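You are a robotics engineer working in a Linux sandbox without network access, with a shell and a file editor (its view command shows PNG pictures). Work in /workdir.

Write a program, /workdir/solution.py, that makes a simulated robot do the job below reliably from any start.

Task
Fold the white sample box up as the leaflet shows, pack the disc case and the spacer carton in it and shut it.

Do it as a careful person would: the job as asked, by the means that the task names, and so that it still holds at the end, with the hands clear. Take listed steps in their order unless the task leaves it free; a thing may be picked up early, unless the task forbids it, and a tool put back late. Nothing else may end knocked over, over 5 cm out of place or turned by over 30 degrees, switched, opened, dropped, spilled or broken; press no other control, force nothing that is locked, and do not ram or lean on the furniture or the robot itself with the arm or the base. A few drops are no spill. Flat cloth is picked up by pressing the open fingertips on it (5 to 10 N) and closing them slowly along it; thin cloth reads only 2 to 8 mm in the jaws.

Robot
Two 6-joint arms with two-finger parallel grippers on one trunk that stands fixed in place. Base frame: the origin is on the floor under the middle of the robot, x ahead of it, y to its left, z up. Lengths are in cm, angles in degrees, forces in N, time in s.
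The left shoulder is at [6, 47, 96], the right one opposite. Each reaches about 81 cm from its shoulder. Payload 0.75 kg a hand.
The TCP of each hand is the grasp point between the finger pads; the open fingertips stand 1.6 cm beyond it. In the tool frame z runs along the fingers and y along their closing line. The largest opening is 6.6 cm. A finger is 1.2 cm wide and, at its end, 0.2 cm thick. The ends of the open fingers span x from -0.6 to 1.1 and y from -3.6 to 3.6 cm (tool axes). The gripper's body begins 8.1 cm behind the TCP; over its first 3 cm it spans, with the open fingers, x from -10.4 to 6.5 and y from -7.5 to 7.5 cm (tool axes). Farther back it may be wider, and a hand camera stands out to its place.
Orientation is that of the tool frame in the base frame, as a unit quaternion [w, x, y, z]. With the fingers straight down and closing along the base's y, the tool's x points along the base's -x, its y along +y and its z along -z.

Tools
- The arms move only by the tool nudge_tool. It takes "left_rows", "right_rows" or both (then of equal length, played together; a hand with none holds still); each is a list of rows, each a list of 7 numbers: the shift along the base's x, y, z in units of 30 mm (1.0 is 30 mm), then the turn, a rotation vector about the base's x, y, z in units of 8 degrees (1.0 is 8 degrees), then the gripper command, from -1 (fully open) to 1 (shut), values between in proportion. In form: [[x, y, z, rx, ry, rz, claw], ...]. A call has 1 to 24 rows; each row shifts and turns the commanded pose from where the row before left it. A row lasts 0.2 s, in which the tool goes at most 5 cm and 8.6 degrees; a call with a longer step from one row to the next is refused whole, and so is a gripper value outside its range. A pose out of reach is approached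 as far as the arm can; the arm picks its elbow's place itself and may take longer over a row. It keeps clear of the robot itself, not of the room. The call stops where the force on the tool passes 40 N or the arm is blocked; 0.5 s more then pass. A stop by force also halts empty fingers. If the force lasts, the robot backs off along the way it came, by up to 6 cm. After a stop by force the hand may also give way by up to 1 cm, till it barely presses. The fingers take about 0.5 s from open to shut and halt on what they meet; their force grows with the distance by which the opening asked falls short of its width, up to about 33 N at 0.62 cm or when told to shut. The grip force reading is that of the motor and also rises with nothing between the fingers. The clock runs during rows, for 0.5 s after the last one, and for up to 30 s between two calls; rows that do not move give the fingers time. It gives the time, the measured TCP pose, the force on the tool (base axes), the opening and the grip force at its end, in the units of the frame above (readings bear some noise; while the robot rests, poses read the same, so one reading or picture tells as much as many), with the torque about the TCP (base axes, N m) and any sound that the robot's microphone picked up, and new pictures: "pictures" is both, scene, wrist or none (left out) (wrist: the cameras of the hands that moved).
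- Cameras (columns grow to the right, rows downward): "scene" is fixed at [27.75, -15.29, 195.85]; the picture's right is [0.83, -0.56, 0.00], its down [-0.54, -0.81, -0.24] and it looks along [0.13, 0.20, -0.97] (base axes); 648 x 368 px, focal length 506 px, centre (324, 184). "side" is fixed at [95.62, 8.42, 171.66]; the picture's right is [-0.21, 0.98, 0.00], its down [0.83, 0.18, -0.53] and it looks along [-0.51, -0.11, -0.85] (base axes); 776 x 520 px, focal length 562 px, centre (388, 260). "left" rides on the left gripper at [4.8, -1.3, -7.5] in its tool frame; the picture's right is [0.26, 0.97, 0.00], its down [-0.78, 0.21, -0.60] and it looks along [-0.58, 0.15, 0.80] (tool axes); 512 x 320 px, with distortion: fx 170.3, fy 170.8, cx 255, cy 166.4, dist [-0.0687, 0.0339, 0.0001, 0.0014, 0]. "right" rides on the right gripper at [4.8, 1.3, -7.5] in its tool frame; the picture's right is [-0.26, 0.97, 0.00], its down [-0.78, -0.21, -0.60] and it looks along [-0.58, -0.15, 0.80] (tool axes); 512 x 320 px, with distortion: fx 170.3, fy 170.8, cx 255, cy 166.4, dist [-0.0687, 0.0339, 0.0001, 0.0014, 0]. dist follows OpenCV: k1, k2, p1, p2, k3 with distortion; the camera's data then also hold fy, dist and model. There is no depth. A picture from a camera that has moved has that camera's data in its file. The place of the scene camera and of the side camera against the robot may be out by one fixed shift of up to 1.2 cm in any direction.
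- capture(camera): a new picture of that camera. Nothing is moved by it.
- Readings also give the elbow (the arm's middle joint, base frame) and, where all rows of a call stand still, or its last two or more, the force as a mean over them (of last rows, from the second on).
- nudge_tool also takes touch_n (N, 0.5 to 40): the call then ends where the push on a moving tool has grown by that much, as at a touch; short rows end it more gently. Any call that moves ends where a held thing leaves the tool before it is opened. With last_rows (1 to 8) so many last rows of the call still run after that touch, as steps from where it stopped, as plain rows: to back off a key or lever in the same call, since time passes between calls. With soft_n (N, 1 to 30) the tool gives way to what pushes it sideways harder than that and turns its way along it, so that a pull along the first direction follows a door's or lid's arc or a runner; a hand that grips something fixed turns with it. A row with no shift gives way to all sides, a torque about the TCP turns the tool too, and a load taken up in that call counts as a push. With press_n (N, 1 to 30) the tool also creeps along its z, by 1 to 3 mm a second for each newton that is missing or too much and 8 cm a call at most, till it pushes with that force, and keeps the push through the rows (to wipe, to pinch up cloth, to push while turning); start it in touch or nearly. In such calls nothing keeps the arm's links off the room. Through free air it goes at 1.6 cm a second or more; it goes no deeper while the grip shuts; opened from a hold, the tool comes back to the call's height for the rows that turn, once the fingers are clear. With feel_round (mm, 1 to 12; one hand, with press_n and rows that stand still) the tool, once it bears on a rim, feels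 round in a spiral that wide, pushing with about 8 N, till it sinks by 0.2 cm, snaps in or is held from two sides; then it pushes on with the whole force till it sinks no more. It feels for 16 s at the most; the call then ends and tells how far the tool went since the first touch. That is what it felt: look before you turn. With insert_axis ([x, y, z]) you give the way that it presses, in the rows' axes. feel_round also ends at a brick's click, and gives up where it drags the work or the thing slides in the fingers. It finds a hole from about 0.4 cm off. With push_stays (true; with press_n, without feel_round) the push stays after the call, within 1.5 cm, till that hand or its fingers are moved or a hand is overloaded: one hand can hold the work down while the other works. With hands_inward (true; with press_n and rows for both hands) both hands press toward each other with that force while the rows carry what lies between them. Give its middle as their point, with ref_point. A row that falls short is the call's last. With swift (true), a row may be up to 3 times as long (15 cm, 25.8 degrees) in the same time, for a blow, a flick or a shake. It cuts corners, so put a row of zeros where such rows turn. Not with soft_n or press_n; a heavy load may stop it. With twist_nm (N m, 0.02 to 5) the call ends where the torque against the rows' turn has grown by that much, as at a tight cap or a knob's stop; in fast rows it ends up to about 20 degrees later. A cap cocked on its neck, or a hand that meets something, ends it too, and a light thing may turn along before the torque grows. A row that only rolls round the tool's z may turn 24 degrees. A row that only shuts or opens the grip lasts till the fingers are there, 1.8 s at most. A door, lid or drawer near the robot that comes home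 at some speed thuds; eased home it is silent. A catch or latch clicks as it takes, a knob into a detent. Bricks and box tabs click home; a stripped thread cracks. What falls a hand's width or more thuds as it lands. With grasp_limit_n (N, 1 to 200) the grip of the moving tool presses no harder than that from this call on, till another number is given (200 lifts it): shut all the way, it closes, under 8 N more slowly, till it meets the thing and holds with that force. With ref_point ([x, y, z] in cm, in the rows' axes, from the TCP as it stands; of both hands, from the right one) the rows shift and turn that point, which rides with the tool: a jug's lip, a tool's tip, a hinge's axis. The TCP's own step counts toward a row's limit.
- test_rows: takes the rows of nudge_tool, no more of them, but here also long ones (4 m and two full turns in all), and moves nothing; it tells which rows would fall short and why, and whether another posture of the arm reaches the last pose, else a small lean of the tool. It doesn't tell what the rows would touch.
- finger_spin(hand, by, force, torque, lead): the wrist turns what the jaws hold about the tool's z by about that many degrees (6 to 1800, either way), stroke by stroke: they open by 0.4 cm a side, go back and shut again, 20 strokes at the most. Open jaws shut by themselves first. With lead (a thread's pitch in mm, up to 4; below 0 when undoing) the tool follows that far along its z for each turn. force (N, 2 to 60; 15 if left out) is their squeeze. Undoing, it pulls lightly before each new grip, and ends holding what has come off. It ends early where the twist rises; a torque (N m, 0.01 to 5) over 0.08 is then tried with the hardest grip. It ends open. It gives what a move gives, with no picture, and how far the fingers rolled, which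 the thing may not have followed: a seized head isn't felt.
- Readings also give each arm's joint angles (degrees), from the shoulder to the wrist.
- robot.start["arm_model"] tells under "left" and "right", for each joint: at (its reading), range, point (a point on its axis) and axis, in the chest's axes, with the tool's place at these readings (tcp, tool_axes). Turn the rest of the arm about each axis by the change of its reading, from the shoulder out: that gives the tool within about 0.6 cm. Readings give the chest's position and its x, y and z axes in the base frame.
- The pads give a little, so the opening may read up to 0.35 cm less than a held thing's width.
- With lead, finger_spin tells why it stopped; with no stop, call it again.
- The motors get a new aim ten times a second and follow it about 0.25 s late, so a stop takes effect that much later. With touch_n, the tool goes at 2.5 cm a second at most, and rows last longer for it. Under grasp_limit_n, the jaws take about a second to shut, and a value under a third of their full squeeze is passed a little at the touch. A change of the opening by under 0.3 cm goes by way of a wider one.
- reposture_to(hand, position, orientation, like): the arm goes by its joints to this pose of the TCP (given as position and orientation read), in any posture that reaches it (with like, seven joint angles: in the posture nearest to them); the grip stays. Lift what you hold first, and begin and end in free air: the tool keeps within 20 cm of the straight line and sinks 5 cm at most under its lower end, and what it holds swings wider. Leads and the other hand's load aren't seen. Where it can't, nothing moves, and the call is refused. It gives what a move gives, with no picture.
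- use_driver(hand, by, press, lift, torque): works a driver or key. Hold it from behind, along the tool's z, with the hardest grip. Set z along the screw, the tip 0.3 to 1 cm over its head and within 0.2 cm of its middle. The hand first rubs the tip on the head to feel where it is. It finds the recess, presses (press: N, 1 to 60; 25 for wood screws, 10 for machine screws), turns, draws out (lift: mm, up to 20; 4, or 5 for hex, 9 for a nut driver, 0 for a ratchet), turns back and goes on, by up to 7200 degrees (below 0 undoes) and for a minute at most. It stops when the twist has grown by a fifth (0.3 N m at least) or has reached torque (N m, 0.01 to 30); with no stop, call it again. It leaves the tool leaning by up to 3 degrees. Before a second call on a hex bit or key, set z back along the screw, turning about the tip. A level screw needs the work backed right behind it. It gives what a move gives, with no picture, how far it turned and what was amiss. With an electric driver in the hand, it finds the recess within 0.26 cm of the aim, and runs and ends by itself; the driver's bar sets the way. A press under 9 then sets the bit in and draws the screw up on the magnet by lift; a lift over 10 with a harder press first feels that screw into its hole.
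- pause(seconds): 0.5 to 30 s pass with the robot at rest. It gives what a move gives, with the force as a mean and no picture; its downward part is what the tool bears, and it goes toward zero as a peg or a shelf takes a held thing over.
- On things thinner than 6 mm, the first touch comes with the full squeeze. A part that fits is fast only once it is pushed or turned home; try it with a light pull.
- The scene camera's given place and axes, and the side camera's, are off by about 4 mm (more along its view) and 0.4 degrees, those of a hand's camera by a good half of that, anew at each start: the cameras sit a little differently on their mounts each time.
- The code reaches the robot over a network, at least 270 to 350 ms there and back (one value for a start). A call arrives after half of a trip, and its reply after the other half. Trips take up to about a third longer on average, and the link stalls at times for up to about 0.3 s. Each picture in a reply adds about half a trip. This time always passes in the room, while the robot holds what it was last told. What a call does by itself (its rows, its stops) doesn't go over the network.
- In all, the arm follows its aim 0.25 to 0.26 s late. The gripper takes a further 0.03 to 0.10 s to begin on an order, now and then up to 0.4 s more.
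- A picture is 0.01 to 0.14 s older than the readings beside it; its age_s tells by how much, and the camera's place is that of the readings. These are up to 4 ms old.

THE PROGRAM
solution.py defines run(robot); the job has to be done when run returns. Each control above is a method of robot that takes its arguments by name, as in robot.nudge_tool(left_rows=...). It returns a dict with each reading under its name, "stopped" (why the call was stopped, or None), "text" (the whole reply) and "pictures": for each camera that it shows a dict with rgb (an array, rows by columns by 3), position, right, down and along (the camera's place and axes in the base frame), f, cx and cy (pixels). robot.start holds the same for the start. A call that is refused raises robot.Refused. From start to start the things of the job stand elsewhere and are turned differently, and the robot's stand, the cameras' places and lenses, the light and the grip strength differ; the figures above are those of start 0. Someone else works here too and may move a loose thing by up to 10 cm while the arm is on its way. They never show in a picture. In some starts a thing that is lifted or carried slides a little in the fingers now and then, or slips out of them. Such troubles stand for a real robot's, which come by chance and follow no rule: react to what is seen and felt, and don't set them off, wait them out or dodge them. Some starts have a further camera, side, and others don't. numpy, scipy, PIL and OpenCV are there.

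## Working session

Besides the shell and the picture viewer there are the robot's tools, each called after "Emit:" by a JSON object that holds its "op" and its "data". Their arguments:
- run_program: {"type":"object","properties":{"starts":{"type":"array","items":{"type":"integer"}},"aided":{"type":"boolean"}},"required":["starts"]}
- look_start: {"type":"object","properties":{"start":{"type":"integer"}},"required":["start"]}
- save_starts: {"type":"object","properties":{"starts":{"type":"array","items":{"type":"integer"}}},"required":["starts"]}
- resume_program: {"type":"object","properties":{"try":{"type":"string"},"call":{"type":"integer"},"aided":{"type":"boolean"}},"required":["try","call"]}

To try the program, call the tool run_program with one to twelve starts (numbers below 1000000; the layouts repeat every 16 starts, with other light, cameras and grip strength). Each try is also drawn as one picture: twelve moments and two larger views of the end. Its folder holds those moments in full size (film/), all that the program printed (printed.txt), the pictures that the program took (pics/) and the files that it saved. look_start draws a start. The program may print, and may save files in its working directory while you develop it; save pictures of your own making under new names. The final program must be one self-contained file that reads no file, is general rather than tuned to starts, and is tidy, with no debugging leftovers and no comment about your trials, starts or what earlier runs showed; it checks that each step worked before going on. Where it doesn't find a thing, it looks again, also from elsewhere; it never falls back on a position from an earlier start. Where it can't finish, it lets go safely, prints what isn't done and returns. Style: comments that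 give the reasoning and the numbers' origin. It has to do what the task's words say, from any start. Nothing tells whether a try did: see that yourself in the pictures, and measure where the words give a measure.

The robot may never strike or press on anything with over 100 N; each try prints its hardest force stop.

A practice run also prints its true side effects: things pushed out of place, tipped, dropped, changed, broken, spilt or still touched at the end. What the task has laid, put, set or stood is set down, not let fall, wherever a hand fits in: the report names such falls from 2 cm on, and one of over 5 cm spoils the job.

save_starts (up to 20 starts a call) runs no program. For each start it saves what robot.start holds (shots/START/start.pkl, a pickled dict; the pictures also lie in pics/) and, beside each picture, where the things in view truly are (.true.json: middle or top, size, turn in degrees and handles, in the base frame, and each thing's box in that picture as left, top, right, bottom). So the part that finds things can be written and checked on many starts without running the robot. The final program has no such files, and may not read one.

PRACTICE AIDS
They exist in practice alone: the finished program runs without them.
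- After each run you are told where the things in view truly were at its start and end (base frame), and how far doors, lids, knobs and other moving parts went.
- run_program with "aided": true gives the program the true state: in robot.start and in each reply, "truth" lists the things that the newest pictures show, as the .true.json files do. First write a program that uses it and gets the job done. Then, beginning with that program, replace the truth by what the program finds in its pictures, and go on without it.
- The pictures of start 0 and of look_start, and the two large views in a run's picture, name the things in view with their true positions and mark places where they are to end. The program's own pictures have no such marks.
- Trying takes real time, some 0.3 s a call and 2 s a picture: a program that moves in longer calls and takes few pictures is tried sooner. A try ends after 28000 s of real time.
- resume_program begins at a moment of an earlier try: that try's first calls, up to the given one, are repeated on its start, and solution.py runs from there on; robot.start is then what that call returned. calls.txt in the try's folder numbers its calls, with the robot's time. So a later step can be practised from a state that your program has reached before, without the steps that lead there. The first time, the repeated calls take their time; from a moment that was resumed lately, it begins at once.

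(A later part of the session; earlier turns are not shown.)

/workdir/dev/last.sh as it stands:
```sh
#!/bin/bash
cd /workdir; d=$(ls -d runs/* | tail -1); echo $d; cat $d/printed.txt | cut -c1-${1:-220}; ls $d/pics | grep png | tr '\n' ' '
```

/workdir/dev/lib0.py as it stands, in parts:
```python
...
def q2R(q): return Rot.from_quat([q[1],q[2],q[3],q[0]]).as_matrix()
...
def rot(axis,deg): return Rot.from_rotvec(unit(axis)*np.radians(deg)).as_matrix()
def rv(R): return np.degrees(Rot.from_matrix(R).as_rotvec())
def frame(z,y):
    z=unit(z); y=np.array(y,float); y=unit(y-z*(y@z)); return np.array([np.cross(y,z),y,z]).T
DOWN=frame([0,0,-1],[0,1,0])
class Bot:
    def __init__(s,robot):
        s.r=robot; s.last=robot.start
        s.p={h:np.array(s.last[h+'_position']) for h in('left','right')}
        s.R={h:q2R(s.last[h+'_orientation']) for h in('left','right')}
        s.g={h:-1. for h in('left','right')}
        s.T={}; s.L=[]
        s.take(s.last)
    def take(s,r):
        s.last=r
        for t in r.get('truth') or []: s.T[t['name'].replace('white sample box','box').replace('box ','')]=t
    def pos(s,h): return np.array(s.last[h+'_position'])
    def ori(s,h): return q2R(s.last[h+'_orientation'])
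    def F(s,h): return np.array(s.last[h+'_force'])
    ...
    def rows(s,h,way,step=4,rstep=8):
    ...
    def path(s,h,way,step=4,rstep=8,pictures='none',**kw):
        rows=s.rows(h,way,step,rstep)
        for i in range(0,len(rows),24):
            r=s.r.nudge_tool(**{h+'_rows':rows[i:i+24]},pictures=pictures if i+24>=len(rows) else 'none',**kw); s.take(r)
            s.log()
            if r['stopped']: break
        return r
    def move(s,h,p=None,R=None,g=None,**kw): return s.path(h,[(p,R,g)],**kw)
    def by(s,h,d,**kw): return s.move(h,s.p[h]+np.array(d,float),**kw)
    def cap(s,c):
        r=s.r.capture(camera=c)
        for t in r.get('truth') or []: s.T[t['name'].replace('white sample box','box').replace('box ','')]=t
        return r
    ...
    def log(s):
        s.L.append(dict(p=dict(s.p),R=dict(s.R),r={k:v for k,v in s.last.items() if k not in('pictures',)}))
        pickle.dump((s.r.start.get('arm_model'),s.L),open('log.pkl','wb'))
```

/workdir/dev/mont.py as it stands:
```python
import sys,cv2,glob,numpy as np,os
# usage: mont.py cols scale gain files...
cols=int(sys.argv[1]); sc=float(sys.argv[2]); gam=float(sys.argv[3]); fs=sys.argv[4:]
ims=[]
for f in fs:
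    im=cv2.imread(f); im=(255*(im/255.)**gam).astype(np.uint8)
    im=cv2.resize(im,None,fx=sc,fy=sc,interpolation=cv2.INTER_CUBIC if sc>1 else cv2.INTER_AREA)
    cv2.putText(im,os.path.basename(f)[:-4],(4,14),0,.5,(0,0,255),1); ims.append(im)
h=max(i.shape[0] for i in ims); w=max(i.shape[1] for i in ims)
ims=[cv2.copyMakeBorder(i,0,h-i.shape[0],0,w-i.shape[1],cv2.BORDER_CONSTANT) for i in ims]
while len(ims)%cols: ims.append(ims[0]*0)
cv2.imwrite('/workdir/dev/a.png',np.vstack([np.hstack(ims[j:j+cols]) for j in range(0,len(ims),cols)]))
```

```bash
/workdir/dev/last.sh | head -32
```

```text
runs/005_start9
 left t 4.5 pos [40.54  6.91 78.13] err [-0.2   0.04  0.82] rerr [-0.07  1.34 -1.2 ] F [ 0.6  0.2 -0.1] M [0.03, -0.02, -0.05] op 0.0 25.8 stop None
 left t 6.5 pos [40.62  6.79 76.26] err [-0.12 -0.08  1.95] rerr [-1.15  1.68 -0.6 ] F [-10.5  10.8  23. ] M [0.19, 0.2, -0.05] op 0.0 25.8 stop None
 left t 7.5 pos [40.66  6.75 76.28] err [-0.08 -0.12  2.27] rerr [-1.34  1.56 -0.48] F [-10.2  12.1  25.6] M [0.16, 0.19, -0.1] op 0.0 25.8 stop None
 right t 12.0 pos [51.71 -6.52 78.21] err [-0.05 -0.12  0.24] rerr [0.53 0.55 0.02] F [0.6 0.7 1.5] M [-0.04, 0.06, 0.04] op 6.61 0.0 stop None
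 right t 14.0 pos [51.77 -6.55 76.49] err [ 0.01 -0.15  1.52] rerr [ 1.39  1.11 -0.38] F [-16.4 -14.1  22.2] M [-0.33, -0.31, -0.37] op 6.36 0.0 stop None
[15.49 -4.12  0.48]
 right t 15.9 pos [51.73 -6.55 76.51] err [-0.03 -0.15  0.36] rerr [ 1.29  1.21 -0.42] F [-6.  -5.1 12.3] M [-0.19, -0.28, -0.28] op 6.44 0.1 stop None
[15.45 -4.13  0.49] {}
 right t 17.2 pos [51.61 -6.56 76.5 ] err [ 0.55 -0.24  0.35] rerr [ 1.38 -0.11 -0.08] F [5.2 3.1 7. ] M [-0.04, -0.23, 0.03] op 6.58 0.1 stop None
[15.37 -4.13  0.55] {}
 right t 18.4 pos [51.37 -6.66 76.48] err [ 0.9  -0.42  0.33] rerr [ 1.49 -0.78 -0.14] F [10.1  5.4  4.8] M [0.01, -0.28, 0.14] op 6.61 0.0 stop None
[15.17 -4.26  0.57] {}
 right t 19.6 pos [51.16 -6.74 76.51] err [ 1.09 -0.54  0.36] rerr [ 1.56 -0.79 -0.41] F [9.6 5.4 4.5] M [0.03, -0.3, 0.13] op 6.61 0.4 stop None
[14.98 -4.37  0.6 ] {}
 right t 20.8 pos [50.84 -6.86 76.49] err [ 1.17 -0.71  0.34] rerr [ 1.47 -0.81 -0.58] F [10.2  4.5  5.1] M [0.05, -0.32, 0.19] op 6.61 0.1 stop None
[14.68 -4.54  0.58] {}
0 right t 22.3 pos [50.7  -6.98 76.55] err [ 0.56 -0.77  0.  ] rerr [ 1.   -0.11 -0.48] F [-0.2 -0.7  1. ] M [0.09, -0.16, -0.02] op 6.61 0.1 stop None
[14.53 -4.69  0.6 ] {} [40.3, -0.5, 74.1] 0 [-6.5  8.  22.6]
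8 right t 23.3 pos [50.59 -7.11 76.55] err [ 0.49 -0.91 -1.  ] rerr [ 0.61  0.37 -0.55] F [ 6.3  3.5 -0.4] M [0.08, -0.27, 0.01] op 6.61 0.5 stop None
[14.42 -4.85  0.57] {} [40.2, -0.5, 74.1] 0 [-6.3  4.9 21.9]
16 right t 24.3 pos [50.5  -7.25 76.86] err [ 0.52 -1.07 -1.67] rerr [ 0.04  1.17 -1.01] F [ 9.7  4.  -4.2] M [0.06, -0.14, -0.07] op 6.61 0.1 stop None
[14.33 -5.05  0.83] {'right side': 3} [40.2, -0.6, 74.1] 0 [-6.2  6.3 20.6]
24 right t 25.4 pos [49.73 -6.79 77.64] err [-0.05 -0.63 -1.66] rerr [-0.03  1.7  -0.5 ] F [ 5.7  3.1 -2.8] M [-0.05, -0.09, -0.02] op 6.61 0.0 stop None
[13.48 -4.66  1.58] {} [40.1, -0.6, 74.1] 0 [-4.9  5.8 19.9]
32 right t 26.4 pos [49.2  -6.57 78.02] err [-0.3  -0.44 -1.81] rerr [-0.13  1.92 -0.08] F [ 6.3  4.  -3.5] M [-0.03, -0.03, -0.04] op 6.61 0.0 stop None
[12.92 -4.49  1.95] {} [40.1, -0.6, 74.1] 0 [-6.2  6.5 20.1]
45 right t 27.5 pos [48.64 -6.58 78.97] err [-0.25 -0.53 -1.62] rerr [-0.23  2.03 -0.12] F [ 5.2  3.6 -2.6] M [-0.01, 0.08, 0.07] op 6.61 0.0 stop None
[12.36 -4.58  2.89] {} [40.1, -0.6, 74.1] 0 [-6.9  6.3 21.5]
60 right t 28.5 pos [47.77 -6.47 79.6 ] err [-0.24 -0.53 -1.67] rerr [-0.3   1.91  0.02] F [ 5.2  2.8 -2.8] M [-0.06, 0.04, 0.06] op 6.61 0.0 stop None
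[11.49 -4.57  3.53] {} [40.1, -0.6, 74.1] 0 [-7.2  6.5 20.8]
75 right t 29.7 pos [46.73 -6.35 80.13] err [-0.25 -0.53 -1.57] rerr [-0.28  2.06  0.07] F [ 3.5  3.8 -2.8] M [-0.05, 0.02, 0.08] op 6.61 0.1 stop None
```

```bash
cd /workdir/runs/005_start9/pics; ls | grep png; python3 ../../../dev/mont.py 2 1.4 0.8 $(ls 0[0-9][0-9]_right.png | sed -n 2,5p) $(ls *scene.png | sed -n 2,3p)
```

```text
000_left.png
000_right.png
000_scene.png
000_side.png
009_right.png
009_scene.png
016_right.png
019_right.png
022_right.png
024_right.png
029_right.png
031_right.png
034_right.png
034_scene.png
041_scene.png
```

View /workdir/dev/a.png

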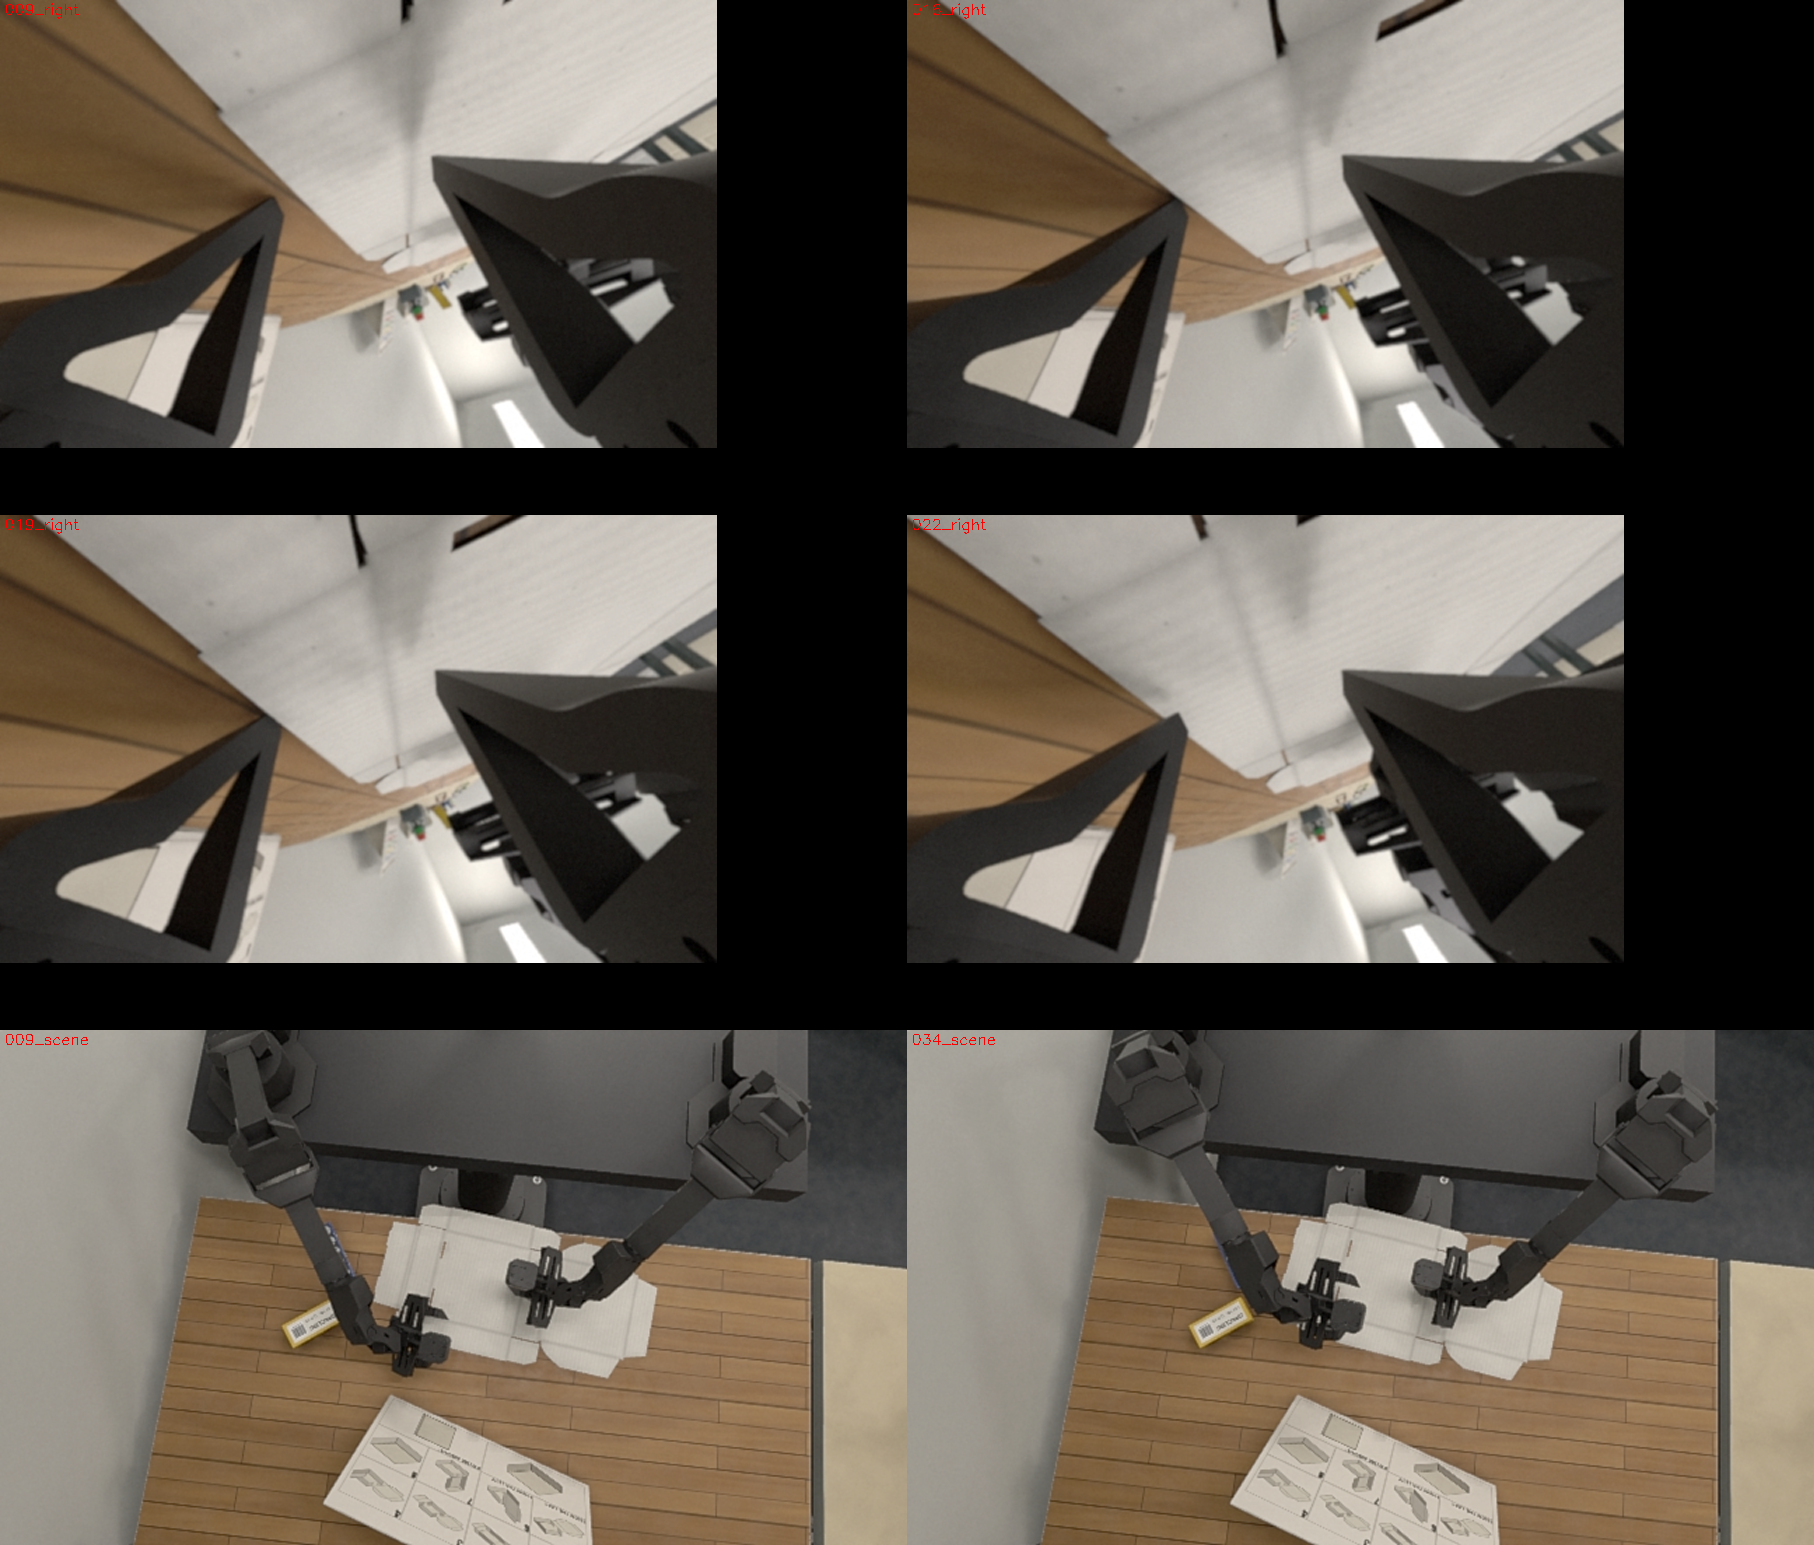

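```bash
cd /workdir; cat > dev/e.py <<'EOF'
def run(robot):
    b=Bot(robot); rng=np.random.default_rng(1)
    for k in range(8):
        for h,s in(('left',1),('right',-1)):
            p=np.array([rng.uniform(30,50),s*rng.uniform(14,26),rng.uniform(84,92)])
            R=rot([0,1,0],rng.uniform(-30,10))@rot([1,0,0],-s*rng.uniform(0,45))@rot([0,0,1],-s*rng.uniform(0,90))@DOWN
            b.move(h,p,R,-1)
            for i in range(6):
                b.move(h,p+rng.uniform(-2.5,2.5,3),Rot.from_rotvec(rng.uniform(-.08,.08,3)).as_matrix()@R,step=1.5)
EOF
cat dev/lib0.py dev/e.py > solution.py
cat > dev/kin.py <<'EOF'
import numpy as np
from scipy.spatial.transform import Rotation as Rot
IDX=[0,1,3,4,5,6]
class Kin:
    def __init__(s,m):
        s.q0=np.radians(m['at'])[IDX]; s.pt=np.array(m['point'])[IDX]+[0,0,96]; s.ax=np.array(m['axis'])[IDX]; s.ax/=np.linalg.norm(s.ax,axis=1)[:,None]
        s.tcp=np.array(m['tcp'])+[0,0,96]; s.R0=np.array(m['tool_axes']).T; s.lim=np.radians(m['range'])[IDX]
    def fk(s,q):
        R=np.eye(3); t=np.zeros(3); A=[];P=[]
        for i in range(6):
            A.append(R@s.ax[i]); P.append(R@s.pt[i]+t)
            Ri=Rot.from_rotvec(s.ax[i]*(q[i]-s.q0[i])).as_matrix()
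            t=t+R@(s.pt[i]-Ri@s.pt[i]); R=R@Ri
        p=R@s.tcp+t; A=np.array(A); P=np.array(P)
        return p,R@s.R0,np.vstack([np.cross(A,p-P).T,A.T])
    def ik(s,p,R,q):
        q=q.copy()
        for i in range(60):
            p1,R1,J=s.fk(q); e=np.r_[p-p1,20*Rot.from_matrix(R@R1.T).as_rotvec()]; J=J*np.array([1,1,1,20,20,20])[:,None]
            if np.linalg.norm(e)<1e-3: break
            d=np.linalg.solve(J.T@J+.5*np.eye(6),J.T@e); q=np.clip(q+d*min(1,.4/np.abs(d).max()),s.lim[:,0],s.lim[:,1])
        return q,np.linalg.norm(e)
EOF
```

```text
(no output)
```

Emit:
{"op": "run_program", "data": {"starts": [9,12], "aided": true}}

```text
start 9: the program ran to its end; ended at 158 s after 112 calls; force stops 0; side effects: none; picture: runs/006_start9/film.png
truly, at the start (base frame, cm): white sample box middle [39.9, 0.0, 74.1], turned -7.0 degrees; disc case middle [37.9, -31.0, 75.1], turned -148.0 degrees; white sample box inside top [39.9, 0.2, 74.3], turned -7.0 degrees; spacer carton middle [52.0, -32.1, 75.1], turned -54.0 degrees; white sample box left side middle [28.3, 1.5, 74.1], turned to -0.0 degrees (shut 90.0, open 0.0); white sample box back wall middle [41.3, 11.7, 74.1], turned to -0.0 degrees (shut 90.0, open 0.0); white sample box left back ear middle [29.7, 13.0, 74.1], turned to 0.0 degrees (shut 90.0, open 0.0); white sample box front wall middle [38.5, -11.6, 74.1], turned to -0.0 degrees (shut 90.0, open 0.0); white sample box left front ear middle [26.9, -10.2, 74.1], turned to -0.0 degrees (shut 90.0, open 0.0); white sample box right side middle [51.5, -1.4, 74.1], turned to 0.0 degrees (shut 90.0, open 0.0); white sample box wall top middle [38.1, -14.5, 74.1], turned to -0.0 degrees (shut 90.0, open 0.0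); white sample box right back ear middle [52.9, 10.2, 74.1], turned to 0.0 degrees (shut 90.0, open 0.0); white sample box inner wall middle [37.8, -17.3, 74.1], turned to -0.0 degrees (shut 90.0, open 0.0); white sample box lid middle [42.7, 22.8, 74.1], turned to 0.0 degrees (shut 90.0, open 0.0); white sample box left lid wing middle [32.1, 24.4, 74.1], turned to 0.0 degrees (shut 90.0, open 0.0); white sample box right front ear middle [50.1, -13.0, 74.1], turned to -0.0 degrees (shut 90.0, open 0.0)
truly, at the end (base frame, cm): white sample box middle [39.9, 0.0, 74.1], turned -7.0 degrees; disc case middle [37.9, -31.0, 75.1], turned -148.0 degrees; white sample box inside top [39.9, 0.2, 74.3], turned -7.0 degrees; spacer carton middle [52.0, -32.1, 75.1], turned -54.0 degrees; white sample box inner wall middle [37.8, -17.3, 74.1], turned to -0.0 degrees (shut 90.0, open 0.0); white sample box right back ear middle [52.9, 10.2, 74.1], turned to 0.0 degrees (shut 90.0, open 0.0); white sample box right lid wing middle [53.3, 21.9, 74.1], turned to 0.0 degrees (shut 90.0, open 0.0); white sample box back wall middle [41.3, 11.7, 74.1], turned to -0.0 degrees (shut 90.0, open 0.0); white sample box wall top middle [38.1, -14.5, 74.1], turned to -0.0 degrees (shut 90.0, open 0.0); white sample box lid middle [42.7, 22.8, 74.1], turned to 0.0 degrees (shut 90.0, open 0.0); white sample box front wall middle [38.5, -11.6, 74.1], turned to -0.0 degrees (shut 90.0, open 0.0); white sample box left front ear middle [26.9, -10.2, 74.1], turned to -0.0 degrees (shut 90.0, open 0.0); white sample box right side middle [51.5, -1.4, 74.1], turned to 0.0 degrees (shut 90.0, open 0.0); white sample box lid flap middle [44.0, 33.5, 74.1], turned to 0.0 degrees (shut 90.0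, open 0.0); white sample box left lid wing middle [32.1, 24.4, 74.1], turned to 0.0 degrees (shut 90.0, open 0.0); white sample box left back ear middle [29.7, 13.0, 74.1], turned to 0.0 degrees (shut 90.0, open 0.0)
truly, parts that move: white sample box left side turns from 90 (shut) to 0 (open) degrees: -0 at the start, -0 to -0 on the way, -0 at the end; white sample box back wall turns from 90 (shut) to 0 (open) degrees: -0 at the start, -0 to -0 on the way, -0 at the end; white sample box left back ear turns from 90 (shut) to 0 (open) degrees: 0 at the start, 0 to 0 on the way, 0 at the end; white sample box front wall turns from 90 (shut) to 0 (open) degrees: -0 at the start, -0 to -0 on the way, -0 at the end; white sample box left front ear turns from 90 (shut) to 0 (open) degrees: -0 at the start, -0 to -0 on the way, -0 at the end; white sample box right side turns from 90 (shut) to 0 (open) degrees: 0 at the start, 0 to 0 on the way, 0 at the end; white sample box wall top turns from 90 (shut) to 0 (open) degrees: -0 at the start, -0 to -0 on the way, -0 at the end; white sample box right back ear turns from 90 (shut) to 0 (open) degrees: 0 at the start, 0 to 0 on the way, 0 at the end

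start 12: the program ran to its end; ended at 160 s after 112 calls; force stops 0; side effects: none; picture: runs/006_start12/film.png
truly, at the start (base frame, cm): white sample box middle [34.5, 3.1, 74.1], turned -12.0 degrees; disc case middle [27.3, -31.9, 75.1], turned -112.0 degrees; white sample box inside top [34.6, 3.3, 74.3], turned -12.0 degrees; spacer carton middle [40.0, -34.6, 75.1], turned 139.0 degrees; white sample box front wall middle [32.2, -8.4, 74.1], turned to -0.0 degrees (shut 90.0, open 0.0); white sample box left side middle [23.1, 5.5, 74.1], turned to 0.0 degrees (shut 90.0, open 0.0); white sample box left front ear middle [20.7, -6.0, 74.1], turned to -0.0 degrees (shut 90.0, open 0.0); white sample box wall top middle [31.6, -11.2, 74.1], turned to -0.0 degrees (shut 90.0, open 0.0); white sample box inner wall middle [31.0, -14.0, 74.1], turned to -0.0 degrees (shut 90.0, open 0.0); white sample box right side middle [46.0, 0.7, 74.1], turned to 0.0 degrees (shut 90.0, open 0.0); white sample box back wall middle [36.9, 14.6, 74.1], turned to -0.0 degrees (shut 90.0, open 0.0); white sample box right front ear middle [43.6, -10.8, 74.1], turned to -0.0 degrees (shut 90.0, open 0.0); white sample box left back ear middle [25.4, 16.9, 74.1], turned to 0.0 degrees (shut 90.0, open 0.0); white sample box right back ear middle [48.4, 12.2, 74.1], turned to 0.0 degrees (shut 90.0, open 0.0); white sample box lid middle [39.2, 25.6, 74.1], turned to 0.0 degrees (shut 90.0, open 0.0); white sample box left lid wing middle [28.8, 28.1, 74.1], turned to 0.0 degrees (shut 90.0, open 0.0)
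truly, at the end (base frame, cm): white sample box middle [34.5, 3.1, 74.1], turned -12.0 degrees; disc case middle [27.3, -31.9, 75.1], turned -112.0 degrees; white sample box inside top [34.6, 3.3, 74.3], turned -12.0 degrees; spacer carton middle [40.0, -34.6, 75.1], turned 139.0 degrees; white sample box right back ear middle [48.4, 12.2, 74.1], turned to 0.0 degrees (shut 90.0, open 0.0); white sample box inner wall middle [31.0, -14.0, 74.1], turned to -0.0 degrees (shut 90.0, open 0.0); white sample box right lid wing middle [49.7, 23.7, 74.1], turned to 0.0 degrees (shut 90.0, open 0.0); white sample box wall top middle [31.6, -11.2, 74.1], turned to -0.0 degrees (shut 90.0, open 0.0); white sample box back wall middle [36.9, 14.6, 74.1], turned to -0.0 degrees (shut 90.0, open 0.0); white sample box front wall middle [32.2, -8.4, 74.1], turned to -0.0 degrees (shut 90.0, open 0.0); white sample box lid middle [39.2, 25.6, 74.1], turned to 0.0 degrees (shut 90.0, open 0.0); white sample box right side middle [46.0, 0.7, 74.1], turned to 0.0 degrees (shut 90.0, open 0.0); white sample box right front ear middle [43.6, -10.8, 74.1], turned to -0.0 degrees (shut 90.0, open 0.0); leaflet middle [70.7, 8.0, 87.3], turned -106.0 degrees; white sample box left front ear middle [20.7, -6.0, 74.1], turned to -0.0 degrees (shut 90.0, open 0.0); white sample box lid flap middle [41.3, 36.1, 74.1], turned to 0.0 degrees (shut 90.0, open 0.0)
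truly, parts that move: white sample box front wall turns from 90 (shut) to 0 (open) degrees: -0 at the start, -0 to -0 on the way, -0 at the end; white sample box left side turns from 90 (shut) to 0 (open) degrees: 0 at the start, 0 to 0 on the way, 0 at the end; white sample box left front ear turns from 90 (shut) to 0 (open) degrees: -0 at the start, -0 to -0 on the way, -0 at the end; white sample box wall top turns from 90 (shut) to 0 (open) degrees: -0 at the start, -0 to -0 on the way, -0 at the end; white sample box inner wall turns from 90 (shut) to 0 (open) degrees: -0 at the start, -0 to -0 on the way, -0 at the end; white sample box right side turns from 90 (shut) to 0 (open) degrees: 0 at the start, 0 to 0 on the way, 0 at the end; white sample box back wall turns from 90 (shut) to 0 (open) degrees: -0 at the start, -0 to -0 on the way, -0 at the end; white sample box right front ear turns from 90 (shut) to 0 (open) degrees: -0 at the start, -0 to -0 on the way, -0 at the end
```

```bash
cd /workdir; ls runs; cat > dev/fit.py <<'EOF'
import sys,pickle,glob; sys.path.insert(0,'/workdir/dev')
from kin import *; from lib0 import *
import PIL.Image as I, PIL.ImageDraw as D
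data={}
for f in sys.argv[1:]:
    am,L=pickle.load(open(f+'/log.pkl','rb'))
    for h in('left','right'):
        K=Kin(am[h]); rows=[]; pq=None
        for l in L:
            r=l['r']; q=np.radians(r[h+'_joint angles'])[IDX]; p,R,J=K.fk(q)
            pm=np.array(r[h+'_position']); Rm=q2R(r[h+'_orientation'])
            dq=np.linalg.solve(J,np.r_[l['p'][h]-pm,np.radians(rv(l['R'][h]@Rm.T))])
            tau=-J.T@np.r_[np.array(r[h+'_force'])/100,r[h+'_moment']]
            if pq is not None and np.abs(q-pq).max()>.005: rows.append(np.r_[dq,tau,q-pq,p-pm,q])
            pq=q
        if len(rows)<5: continue
        A=np.array(rows); data[f,h]=A
        print(f,h,len(A),'fk err',np.abs(A[:,18:21]).max(0))
        for j in range(6):
            k,c=np.polyfit(A[:,j],A[:,6+j],1); res=A[:,6+j]-k*A[:,j]-c
            up=A[:,12+j]>.015; dn=A[:,12+j]<-.015
            print('  j',j,'kp %.1f c %.2f res %.2f'%(k,c,res.std()),' lag up %.2f+-%.2f dn %.2f+-%.2f deg'%tuple(np.degrees([A[up,j].mean(),A[up,j].std(),A[dn,j].mean(),A[dn,j].std()])))
pickle.dump(data,open('/workdir/dev/fit.pkl','wb'))
EOF
python3 dev/fit.py runs/005* runs/006* runs/007* 2>/dev/null
```

```text
002_start7
003_start9
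004_start9
005_start9
006_start12
006_start9
runs/005_start9 right 22 fk err [0.06 0.05 0.08]
  j 0 kp 97.9 c -0.78 res 0.52  lag up 0.47+-0.11 dn 0.50+-0.00 deg
  j 1 kp 114.6 c 3.10 res 2.01  lag up 0.63+-0.67 dn -1.55+-0.63 deg
  j 2 kp 178.1 c 1.76 res 1.01  lag up 0.15+-0.29 dn -0.88+-0.34 deg
  j 3 kp 47.7 c 0.74 res 0.23  lag up -0.94+-0.27 dn -1.23+-0.10 deg
  j 4 kp 90.2 c 1.41 res 1.09  lag up -0.26+-0.17 dn -0.67+-0.34 deg
  j 5 kp 9.2 c -0.10 res 0.05  lag up 1.06+-0.49 dn 0.81+-0.68 deg
runs/006_start12 left 56 fk err [0.06 0.07 0.06]
  j 0 kp 17.4 c -0.15 res 0.28  lag up 0.62+-0.22 dn 0.36+-0.18 deg
  j 1 kp 5.9 c -0.21 res 0.36  lag up 0.93+-0.39 dn -0.32+-0.59 deg
  j 2 kp 66.3 c -0.03 res 0.60  lag up 0.53+-0.41 dn -0.45+-0.38 deg
  j 3 kp -0.2 c 0.01 res 0.08  lag up -0.94+-0.83 dn -1.67+-0.73 deg
  j 4 kp -11.5 c -0.23 res 0.54  lag up -0.97+-0.70 dn -1.56+-0.69 deg
  j 5 kp -0.4 c 0.01 res 0.03  lag up 1.31+-0.86 dn 0.64+-0.91 deg
runs/006_start12 right 58 fk err [0.05 0.06 0.07]
  j 0 kp 15.4 c -0.14 res 0.33  lag up 0.56+-0.14 dn 0.34+-0.20 deg
  j 1 kp 12.8 c -0.13 res 0.42  lag up 0.31+-0.27 dn -1.05+-0.42 deg
  j 2 kp 74.6 c 0.11 res 0.53  lag up 0.34+-0.29 dn -0.62+-0.36 deg
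  j 3 kp 1.5 c 0.03 res 0.12  lag up -0.04+-0.99 dn -0.66+-1.10 deg
  j 4 kp -11.1 c -0.03 res 0.50  lag up -0.27+-0.48 dn -0.88+-0.49 deg
  j 5 kp -0.5 c 0.01 res 0.03  lag up 0.82+-1.01 dn 0.13+-1.08 deg
runs/006_start9 left 57 fk err [0.06 0.06 0.07]
  j 0 kp 6.7 c -0.03 res 0.30  lag up 0.47+-0.23 dn 0.24+-0.22 deg
  j 1 kp 8.2 c -0.26 res 0.33  lag up 1.13+-0.44 dn -0.08+-0.55 deg
  j 2 kp 66.5 c 0.37 res 0.63  lag up 0.07+-0.33 dn -0.77+-0.42 deg
  j 3 kp 0.9 c 0.04 res 0.09  lag up -0.72+-0.76 dn -1.40+-0.60 deg
  j 4 kp -10.8 c -0.14 res 0.56  lag up -0.61+-0.66 dn -1.17+-0.65 deg
  j 5 kp -0.3 c 0.00 res 0.03  lag up 1.05+-0.68 dn 0.42+-0.89 deg
runs/006_start9 right 57 fk err [0.05 0.05 0.06]
  j 0 kp 20.5 c -0.12 res 0.30  lag up 0.47+-0.23 dn 0.29+-0.17 deg
  j 1 kp 12.5 c -0.16 res 0.35  lag up 0.72+-0.29 dn -0.59+-0.49 deg
  j 2 kp 74.8 c 0.38 res 0.54  lag up 0.18+-0.36 dn -0.85+-0.28 deg
  j 3 kp -0.6 c 0.01 res 0.14  lag up -0.38+-0.74 dn -0.86+-1.04 deg
  j 4 kp -8.7 c 0.01 res 0.50  lag up -0.35+-0.59 dn -0.94+-0.59 deg
  j 5 kp -0.1 c 0.00 res 0.03  lag up 0.69+-0.95 dn 0.27+-0.92 deg
```

```bash
cd /workdir; cat > dev/fit2.py <<'EOF'
import sys,pickle,glob; sys.path.insert(0,'/workdir/dev')
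from kin import *; from lib0 import *
for f in sys.argv[1:]:
    am,L=pickle.load(open(f+'/log.pkl','rb'))
    for h in('left','right'):
        K=Kin(am[h]); rows=[]; pq=None; X=[];Y=[]
        for l in L:
            r=l['r']; q=np.radians(r[h+'_joint angles'])[IDX]; p,R,J=K.fk(q)
            pm=np.array(r[h+'_position']); Rm=q2R(r[h+'_orientation'])
            Ji=np.linalg.inv(J)
            dq=Ji@np.r_[l['p'][h]-pm,np.radians(rv(l['R'][h]@Rm.T))]
            if pq is not None and np.abs(q-pq).max()>.005:
                for j in range(6):
                    if abs(q[j]-pq[j])>.02:
                        a=np.zeros(18); a[:3]=Ji[j,:3]; a[3:6]=Ji[j,3:]@Rm; a[6+j]=np.sign(q[j]-pq[j]); a[12+j]=1
                        X.append(np.r_[a,j]);Y.append(dq[j])
            pq=q
        X=np.array(X);Y=np.array(Y)
        for n in (12,18):
            c=np.linalg.lstsq(X[:,:n],Y,rcond=None)[0]; res=np.degrees(Y-X[:,:n]@c)
            print(f,h,'off',c[:3],np.degrees(c[3:6]),'lag',np.degrees(c[6:]),'res',np.array([res[X[:,-1]==j].std() for j in range(6)]))
        print('   start rot', rv(K.R0.T@DOWN), am[h]['tcp'])
EOF
python3 dev/fit2.py runs/006*
```

```text
runs/006_start12 left off [ 0.04 -0.03 -0.6 ] [-1.14 -0.    0.32] lag [0.15 0.68 0.53 0.26 0.32 0.2 ] res [0.14 0.28 0.22 0.4  0.23 0.42]
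runs/006_start12 left off [-0.07 -0.11 -1.12] [-1.21  0.57 -2.67] lag [ 0.16  0.71  0.52  0.31  0.32  0.23 -0.26 -1.05 -0.22  0.01  0.   -3.02] res [0.11 0.23 0.24 0.26 0.25 0.32]
   start rot [ 0.92 -0.44 -0.3 ] [28.73, -0.41, -1.66]
runs/006_start12 right off [-0.12  0.18 -0.09] [ 0.46  0.3  -0.37] lag [0.09 0.66 0.48 0.34 0.27 0.3 ] res [0.12 0.27 0.24 0.49 0.21 0.47]
runs/006_start12 right off [-0.32  0.09 -0.7 ] [  0.21   0.94 -35.67] lag [ 0.16  0.69  0.53  0.34  0.29  0.27 -0.26 -0.97 -0.6   0.1   0.29 35.61] res [0.13 0.18 0.27 0.39 0.23 0.33]
   start rot [-0.22 -0.63  0.09] [35.47, -38.08, 0.91]
runs/006_start9 left off [ 0.13 -0.05 -0.61] [-0.95  0.19  0.26] lag [0.13 0.64 0.45 0.29 0.29 0.26] res [0.15 0.33 0.28 0.39 0.29 0.4 ]
runs/006_start9 left off [-0.01 -0.12 -1.19] [-1.04  0.8  20.6 ] lag [ 0.15  0.69  0.44  0.31  0.29  0.27 -0.28 -1.1  -0.33  0.05  0.12 20.26] res [0.12 0.25 0.3  0.25 0.31 0.25]
   start rot [ 0.8  -0.61 -0.29] [35.03, 3.33, 3.08]
runs/006_start9 right off [-0.04  0.09 -0.32] [ 0.42  0.67 -0.35] lag [0.09 0.67 0.5  0.29 0.28 0.18] res [0.14 0.29 0.24 0.41 0.22 0.43]
runs/006_start9 right off [-0.3   0.03 -0.78] [0.14 1.16 6.55] lag [ 0.14  0.68  0.55  0.31  0.3   0.17 -0.26 -0.68 -0.7  -0.08  0.14 -6.62] res [0.12 0.21 0.24 0.35 0.19 0.36]
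   start rot [-0.21 -0.91  0.16] [46.62, -36.49, 2.37]
```

```bash
cd /workdir; python3 - <<'EOF'
s=open('dev/lib0.py').read()
s=s.replace("s.R={h:q2R(s.last[h+'_orientation']) for h in('left','right')}","s.R={h:(DOWN if s.last['t']<.01 else q2R(s.last[h+'_orientation'])) for h in('left','right')}")
s+='''    def boxframe(s):
        T=s.T; c=np.array(T['box']['centre']); c[2]=74
        if 'lid' in T and abs(T['back wall']['now'])<3 and abs(T['front wall']['now'])<3 and 0:
            d=np.array(T['lid']['centre'])-T['front wall']['centre']; y=np.degrees(np.arctan2(d[1],d[0]))-90
        else: y=T['box']['yaw']
        s.c=c; s.B=rot([0,0,1],y)
    def W(s,*p): return s.c+s.B@np.array(p,float)
    def tip(s,h,off): return (s.pos(h)+s.ori(h)@np.array(off,float)-s.c)@s.B
    def ctip(s,h,off): return (s.p[h]+s.R[h]@np.array(off,float)-s.c)@s.B
    def go(s,h,p,off,Rb=None,g=None,**kw):
        R=s.R[h] if Rb is None else s.B@Rb
        return s.move(h,s.W(*p)-R@np.array(off,float),R,g,**kw)
    def rep(s,h,off,tag=''):
        T=s.T['box']
        print(tag,h[0],'tip',s.tip(h,off),'cmd',s.ctip(h,off),'F',s.F(h)@s.B,'op',s.last[h+'_opening'],{k:round(t['now'],1) for k,t in s.T.items() if 'now' in t and abs(t['now'])>0.7},'box',(np.array(T['centre'])-s.c)@s.B,T['yaw'],T['tilt'],(s.last['stopped'] or '')[:150])
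'''
open('dev/lib0.py','w').write(s)
EOF
cat > dev/e.py <<'EOF'
def run(robot):
    b=Bot(robot); b.boxframe()
    RL=rot([1,0,0],-35)@frame([0,0,-1],[1,0,0]); tl=[0,0,1.6]; tr=[0,-3.3,1.6]
    b.go('left',(-2,1,10),tl,RL,-1)
    b.go('left',(-2,1,2),tl); b.go('left',(-2,1,-.8),tl,step=.5); b.rep('left',tl)
    RR=rot([0,1,0],25)@rot([1,0,0],30)@frame([0,0,-1],[-1,0,0])
    b.go('right',(15.7,0,12),tr,RR,-1); b.rep('right',tr)
    b.go('right',(15.7,0,2),tr); b.go('right',(15.7,0,-.6),tr,step=.5,pictures='both'); b.rep('right',tr)
    z0=b.tip('right',tr)[2]
    for x in [15,14.4,13.8,13.4,13,12.6]:
        b.go('right',(x,0,z0-.3),tr,step=.3); b.rep('right',tr)
    b.cap('right')
    t0=b.tip('right',tr); hx=t0[0]-5.1; r=12.6-hx
    for th in [0,4,8,12,16,24,32,45,60,75,90,105,120]:
        a=np.radians(th)
        b.go('right',(hx+r*np.cos(a),0,z0+r*np.sin(a)+min(th/20,.8)),tr); b.rep('right',tr,th)
    b.by('right',b.B@[5,0,4]); b.rep('right',tr)
    b.by('right',b.B@[0,0,4],pictures='both'); b.rep('right',tr)
    for i in range(3):
        b.take(robot.pause(seconds=3)); b.rep('right',tr)
EOF
cat dev/lib0.py dev/e.py > solution.py; sed -i 's/ls -d runs\/\* | tail -1/ls -dt runs\/* | head -1/' dev/last.sh
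```

```text
(no output)
```

Emit:
{"op": "run_program", "data": {"starts": [12], "aided": true}}

```text
start 12: the program ran to its end; ended at 49 s after 31 calls; force stops 0; side effects: flatbox is still touched; picture: runs/007_start12/film.png
truly, at the start (base frame, cm): white sample box middle [34.5, 3.1, 74.1], turned -12.0 degrees; disc case middle [27.3, -31.9, 75.1], turned -112.0 degrees; white sample box inside top [34.6, 3.3, 74.3], turned -12.0 degrees; spacer carton middle [40.0, -34.6, 75.1], turned 139.0 degrees; white sample box front wall middle [32.2, -8.4, 74.1], turned to -0.0 degrees (shut 90.0, open 0.0); white sample box left side middle [23.1, 5.5, 74.1], turned to 0.0 degrees (shut 90.0, open 0.0); white sample box left front ear middle [20.7, -6.0, 74.1], turned to -0.0 degrees (shut 90.0, open 0.0); white sample box wall top middle [31.6, -11.2, 74.1], turned to -0.0 degrees (shut 90.0, open 0.0); white sample box inner wall middle [31.0, -14.0, 74.1], turned to -0.0 degrees (shut 90.0, open 0.0); white sample box right side middle [46.0, 0.7, 74.1], turned to 0.0 degrees (shut 90.0, open 0.0); white sample box back wall middle [36.9, 14.6, 74.1], turned to -0.0 degrees (shut 90.0, open 0.0); white sample box right front ear middle [43.6, -10.8, 74.1], turned to -0.0 degrees (shut 90.0, open 0.0); white sample box left back ear middle [25.4, 16.9, 74.1], turned to 0.0 degrees (shut 90.0, open 0.0); white sample box right back ear middle [48.4, 12.2, 74.1], turned to 0.0 degrees (shut 90.0, open 0.0); white sample box lid middle [39.2, 25.6, 74.1], turned to 0.0 degrees (shut 90.0, open 0.0); white sample box left lid wing middle [28.8, 28.1, 74.1], turned to 0.0 degrees (shut 90.0, open 0.0)
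truly, at the end (base frame, cm): white sample box middle [34.4, 2.4, 74.1], turned -13.0 degrees; disc case middle [27.3, -31.9, 75.1], turned -112.0 degrees; white sample box inside top [34.5, 2.6, 74.3], turned -13.0 degrees; spacer carton middle [40.0, -34.6, 75.1], turned 139.0 degrees; white sample box left side middle [23.0, 5.1, 74.1], turned to 0.1 degrees (shut 90.0, open 0.0); white sample box back wall middle [37.1, 13.8, 74.1], turned to 0.1 degrees (shut 90.0, open 0.0); white sample box right side middle [45.8, -0.2, 74.2], turned to 0.2 degrees (shut 90.0, open 0.0); white sample box left back ear middle [25.7, 16.4, 74.2], turned to 0.1 degrees (shut 90.0, open 0.0); white sample box front wall middle [31.8, -9.0, 74.2], turned to 0.0 degrees (shut 90.0, open 0.0); white sample box left front ear middle [20.4, -6.4, 74.2], turned to -0.0 degrees (shut 90.0, open 0.0); white sample box right front ear middle [43.2, -11.7, 74.2], turned to -0.0 degrees (shut 90.0, open 0.0); white sample box wall top middle [31.1, -11.8, 74.2], turned to -0.0 degrees (shut 90.0, open 0.0); white sample box right back ear middle [48.5, 11.1, 74.2], turned to 0.0 degrees (shut 90.0, open 0.0); white sample box inner wall middle [30.5, -14.6, 74.2], turned to -0.0 degrees (shut 90.0, open 0.0); white sample box lid middle [39.6, 24.7, 74.2], turned to -0.1 degrees (shut 90.0, open 0.0); white sample box left lid wing middle [29.3, 27.5, 74.2], turned to 0.0 degrees (shut 90.0, open 0.0)
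truly, parts that move: white sample box front wall turns from 90 (shut) to 0 (open) degrees: -0 at the start, -0 to -0 on the way, 0 at the end; white sample box left side turns from 90 (shut) to 0 (open) degrees: 0 at the start, 0 to 0.1 on the way, 0.1 at the end; white sample box left front ear turns from 90 (shut) to 0 (open) degrees: -0 at the start, -0 to -0 on the way, -0 at the end; white sample box wall top turns from 90 (shut) to 0 (open) degrees: -0 at the start, -0 to -0 on the way, -0 at the end; white sample box inner wall turns from 90 (shut) to 0 (open) degrees: -0 at the start, -0 to -0 on the way, -0 at the end; white sample box right side turns from 90 (shut) to 0 (open) degrees: 0 at the start, 0 to 5 on the way, 0.2 at the end; white sample box back wall turns from 90 (shut) to 0 (open) degrees: -0 at the start, -0 to 0.1 on the way, 0.1 at the end; white sample box right front ear turns from 90 (shut) to 0 (open) degrees: -0 at the start, -0 to -0 on the way, -0 at the end
.26 -0.25  0.1 ] -12.0 0 
 r tip [15.43 -0.58  0.72] cmd [13.4 -0.   0.3] F [8.72 7.07 5.5 ] op 6.6 {} box [ 0.26 -0.25  0.1 ] -12.0 0 
 r tip [15.33 -0.63  0.72] cmd [13.   0.   0.3] F [9.66 6.96 6.3 ] op 6.6 {} box [ 0.26 -0.25  0.1 ] -12.0 0 
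 r tip [15.2  -0.75  0.71] cmd [12.6 -0.   0.3] F [10.5   7.34  5.8 ] op 6.6 {} box [ 0.26 -0.25  0.1 ] -12.0 0 
0 r tip [15.1  -0.79  0.71] cmd [12.6 -0.   0.6] F [12.15  8.72  3.6 ] op 6.6 {} box [ 0.26 -0.25  0.1 ] -12.0 0 
4 r tip [15.1  -0.92  0.7 ] cmd [12.59 -0.    0.98] F [11.9   8.46  2.3 ] op 6.6 {} box [ 0.26 -0.25  0.1 ] -12.0 0 
8 r tip [15.07 -1.07  0.7 ] cmd [12.58  0.    1.35] F [10.04  8.06  1.1 ] op 6.6 {} box [ 0.28 -0.35  0.1 ] -12.0 0 
12 r tip [15.03 -1.21  0.71] cmd [12.55  0.    1.72] F [11.55  8.69 -0.8 ] op 6.6 {} box [ 0.18 -0.37  0.1 ] -12.0 0 
16 r tip [14.99 -1.32  0.71] cmd [12.5   0.    2.09] F [12.24  7.82 -2.9 ] op 6.6 {} box [ 0.2  -0.47  0.1 ] -12.0 0 
24 r tip [14.92 -1.5   0.93] cmd [12.38  0.    2.42] F [13.4   8.16 -3.7 ] op 6.6 {'right side': 2.9} box [ 0.1  -0.49  0.1 ] -13.0 0 
32 r tip [14.84 -1.65  1.12] cmd [12.22 -0.    2.73] F [13.13  7.49 -3.4 ] op 6.6 {'right side': 5.0} box [ 0.12 -0.59  0.1 ] -13.0 0 
45 r tip [12.45 -0.95  1.23] cmd [11.87 -0.    3.17] F [ 3.67  4.87 -2.4 ] op 6.6 {} box [ 0.05 -0.71  0.1 ] -13.0 0 
60 r tip [11.2  -0.78  1.46] cmd [11.35 -0.    3.57] F [ 4.38  6.35 -2.8 ] op 6.6 {} box [ 0.05 -0.71  0.1 ] -13.0 0 
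75 r tip [10.54 -0.73  1.77] cmd [10.74 -0.    3.82] F [ 4.44  5.55 -2.  ] op 6.6 {} box [ 0.05 -0.71  0.1 ] -13.0 0 
90 r tip [ 9.88 -0.69  1.81] cmd [10.1 -0.   3.9] F [ 4.51  5.25 -2.4 ] op 6.6 {} box [ 0.05 -0.71  0.1 ] -13.0 0 
105 r tip [ 9.28 -0.78  1.85] cmd [ 9.45 -0.    3.82] F [ 4.68  5.9  -2.8 ] op 6.6 {} box [ 0.05 -0.71  0.1 ] -13.0 0 
120 r tip [ 8.64 -0.75  1.54] cmd [ 8.84 -0.    3.57] F [ 4.51  5.25 -2.4 ] op 6.6 {} box [ 0.05 -0.71  0.1 ] -13.0 0 
 r tip [13.99 -0.5   7.11] cmd [13.84 -0.    7.57] F [-4.7  -5.29  1.3 ] op 6.6 {} box [ 0.05 -0.71  0.1 ] -13.0 0 
 r tip [13.74 -0.75  8.93] cmd [13.84 -0.   11.57] F [-1.21  0.87 -1.5 ] op 6.6 {} box [ 0.05 -0.71  0.1 ] -13.0 0 
 r tip [13.79 -0.68  9.2 ] cmd [13.84 -0.   11.57] F [ 1.08  1.15 -2.  ] op 6.6 {} box [ 0.05 -0.71  0.1 ] -13.0 0 
 r tip [13.81 -0.64  9.4 ] cmd [13.84 -0.   11.57] F [ 0.42  0.91 -2.2 ] op 6.6 {} box [ 0.05 -0.71  0.1 ] -13.0 0 
 r tip [13.83 -0.58  9.55] cmd [13.84 -0.   11.57] F [ 1.07  2.17 -1.1 ] op 6.6 {} box [ 0.05 -0.71  0.1 ] -13.0 0
```

```bash
/workdir/dev/last.sh | head -14
```

```text
runs/007_start12
 l tip [-1.98  0.86  1.29] cmd [-2.   1.  -0.8] F [-9.54 10.75 23.7 ] op 6.53 {} box [ 0.14 -0.17  0.1 ] -12.0 0 
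 r tip [15.64 -0.41 11.38] cmd [15.7  0.  12. ] F [-5.74 -5.72  0.6 ] op 6.6 {} box [ 0.24 -0.15  0.1 ] -12.0 0 
 r tip [15.92 -0.28  0.6 ] cmd [15.7  0.  -0.6] F [ -8.51 -16.22  18.6 ] op 6.28 {} box [ 0.24 -0.15  0.1 ] -12.0 0 
 r tip [15.81 -0.25  0.66] cmd [15.   0.   0.3] F [ 3.26  1.51 11.2 ] op 6.45 {} box [ 0.24 -0.15  0.1 ] -12.0 0 
 r tip [15.76 -0.3   0.69] cmd [14.4 -0.   0.3] F [7.07 4.26 8.3 ] op 6.55 {} box [ 0.26 -0.25  0.1 ] -12.0 0 
 r tip [15.63 -0.41  0.7 ] cmd [13.8  0.   0.3] F [8.59 8.16 6.4 ] op 6.6 {} box [ 0.26 -0.25  0.1 ] -12.0 0 
 r tip [15.43 -0.58  0.72] cmd [13.4 -0.   0.3] F [8.72 7.07 5.5 ] op 6.6 {} box [ 0.26 -0.25  0.1 ] -12.0 0 
 r tip [15.33 -0.63  0.72] cmd [13.   0.   0.3] F [9.66 6.96 6.3 ] op 6.6 {} box [ 0.26 -0.25  0.1 ] -12.0 0 
 r tip [15.2  -0.75  0.71] cmd [12.6 -0.   0.3] F [10.5   7.34  5.8 ] op 6.6 {} box [ 0.26 -0.25  0.1 ] -12.0 0 
0 r tip [15.1  -0.79  0.71] cmd [12.6 -0.   0.6] F [12.15  8.72  3.6 ] op 6.6 {} box [ 0.26 -0.25  0.1 ] -12.0 0 
4 r tip [15.1  -0.92  0.7 ] cmd [12.59 -0.    0.98] F [11.9   8.46  2.3 ] op 6.6 {} box [ 0.26 -0.25  0.1 ] -12.0 0 
8 r tip [15.07 -1.07  0.7 ] cmd [12.58  0.    1.35] F [10.04  8.06  1.1 ] op 6.6 {} box [ 0.28 -0.35  0.1 ] -12.0 0 
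12 r tip [15.03 -1.21  0.71] cmd [12.55  0.    1.72] F [11.55  8.69 -0.8 ] op 6.6 {} box [ 0.18 -0.37  0.1 ] -12.0 0 
```

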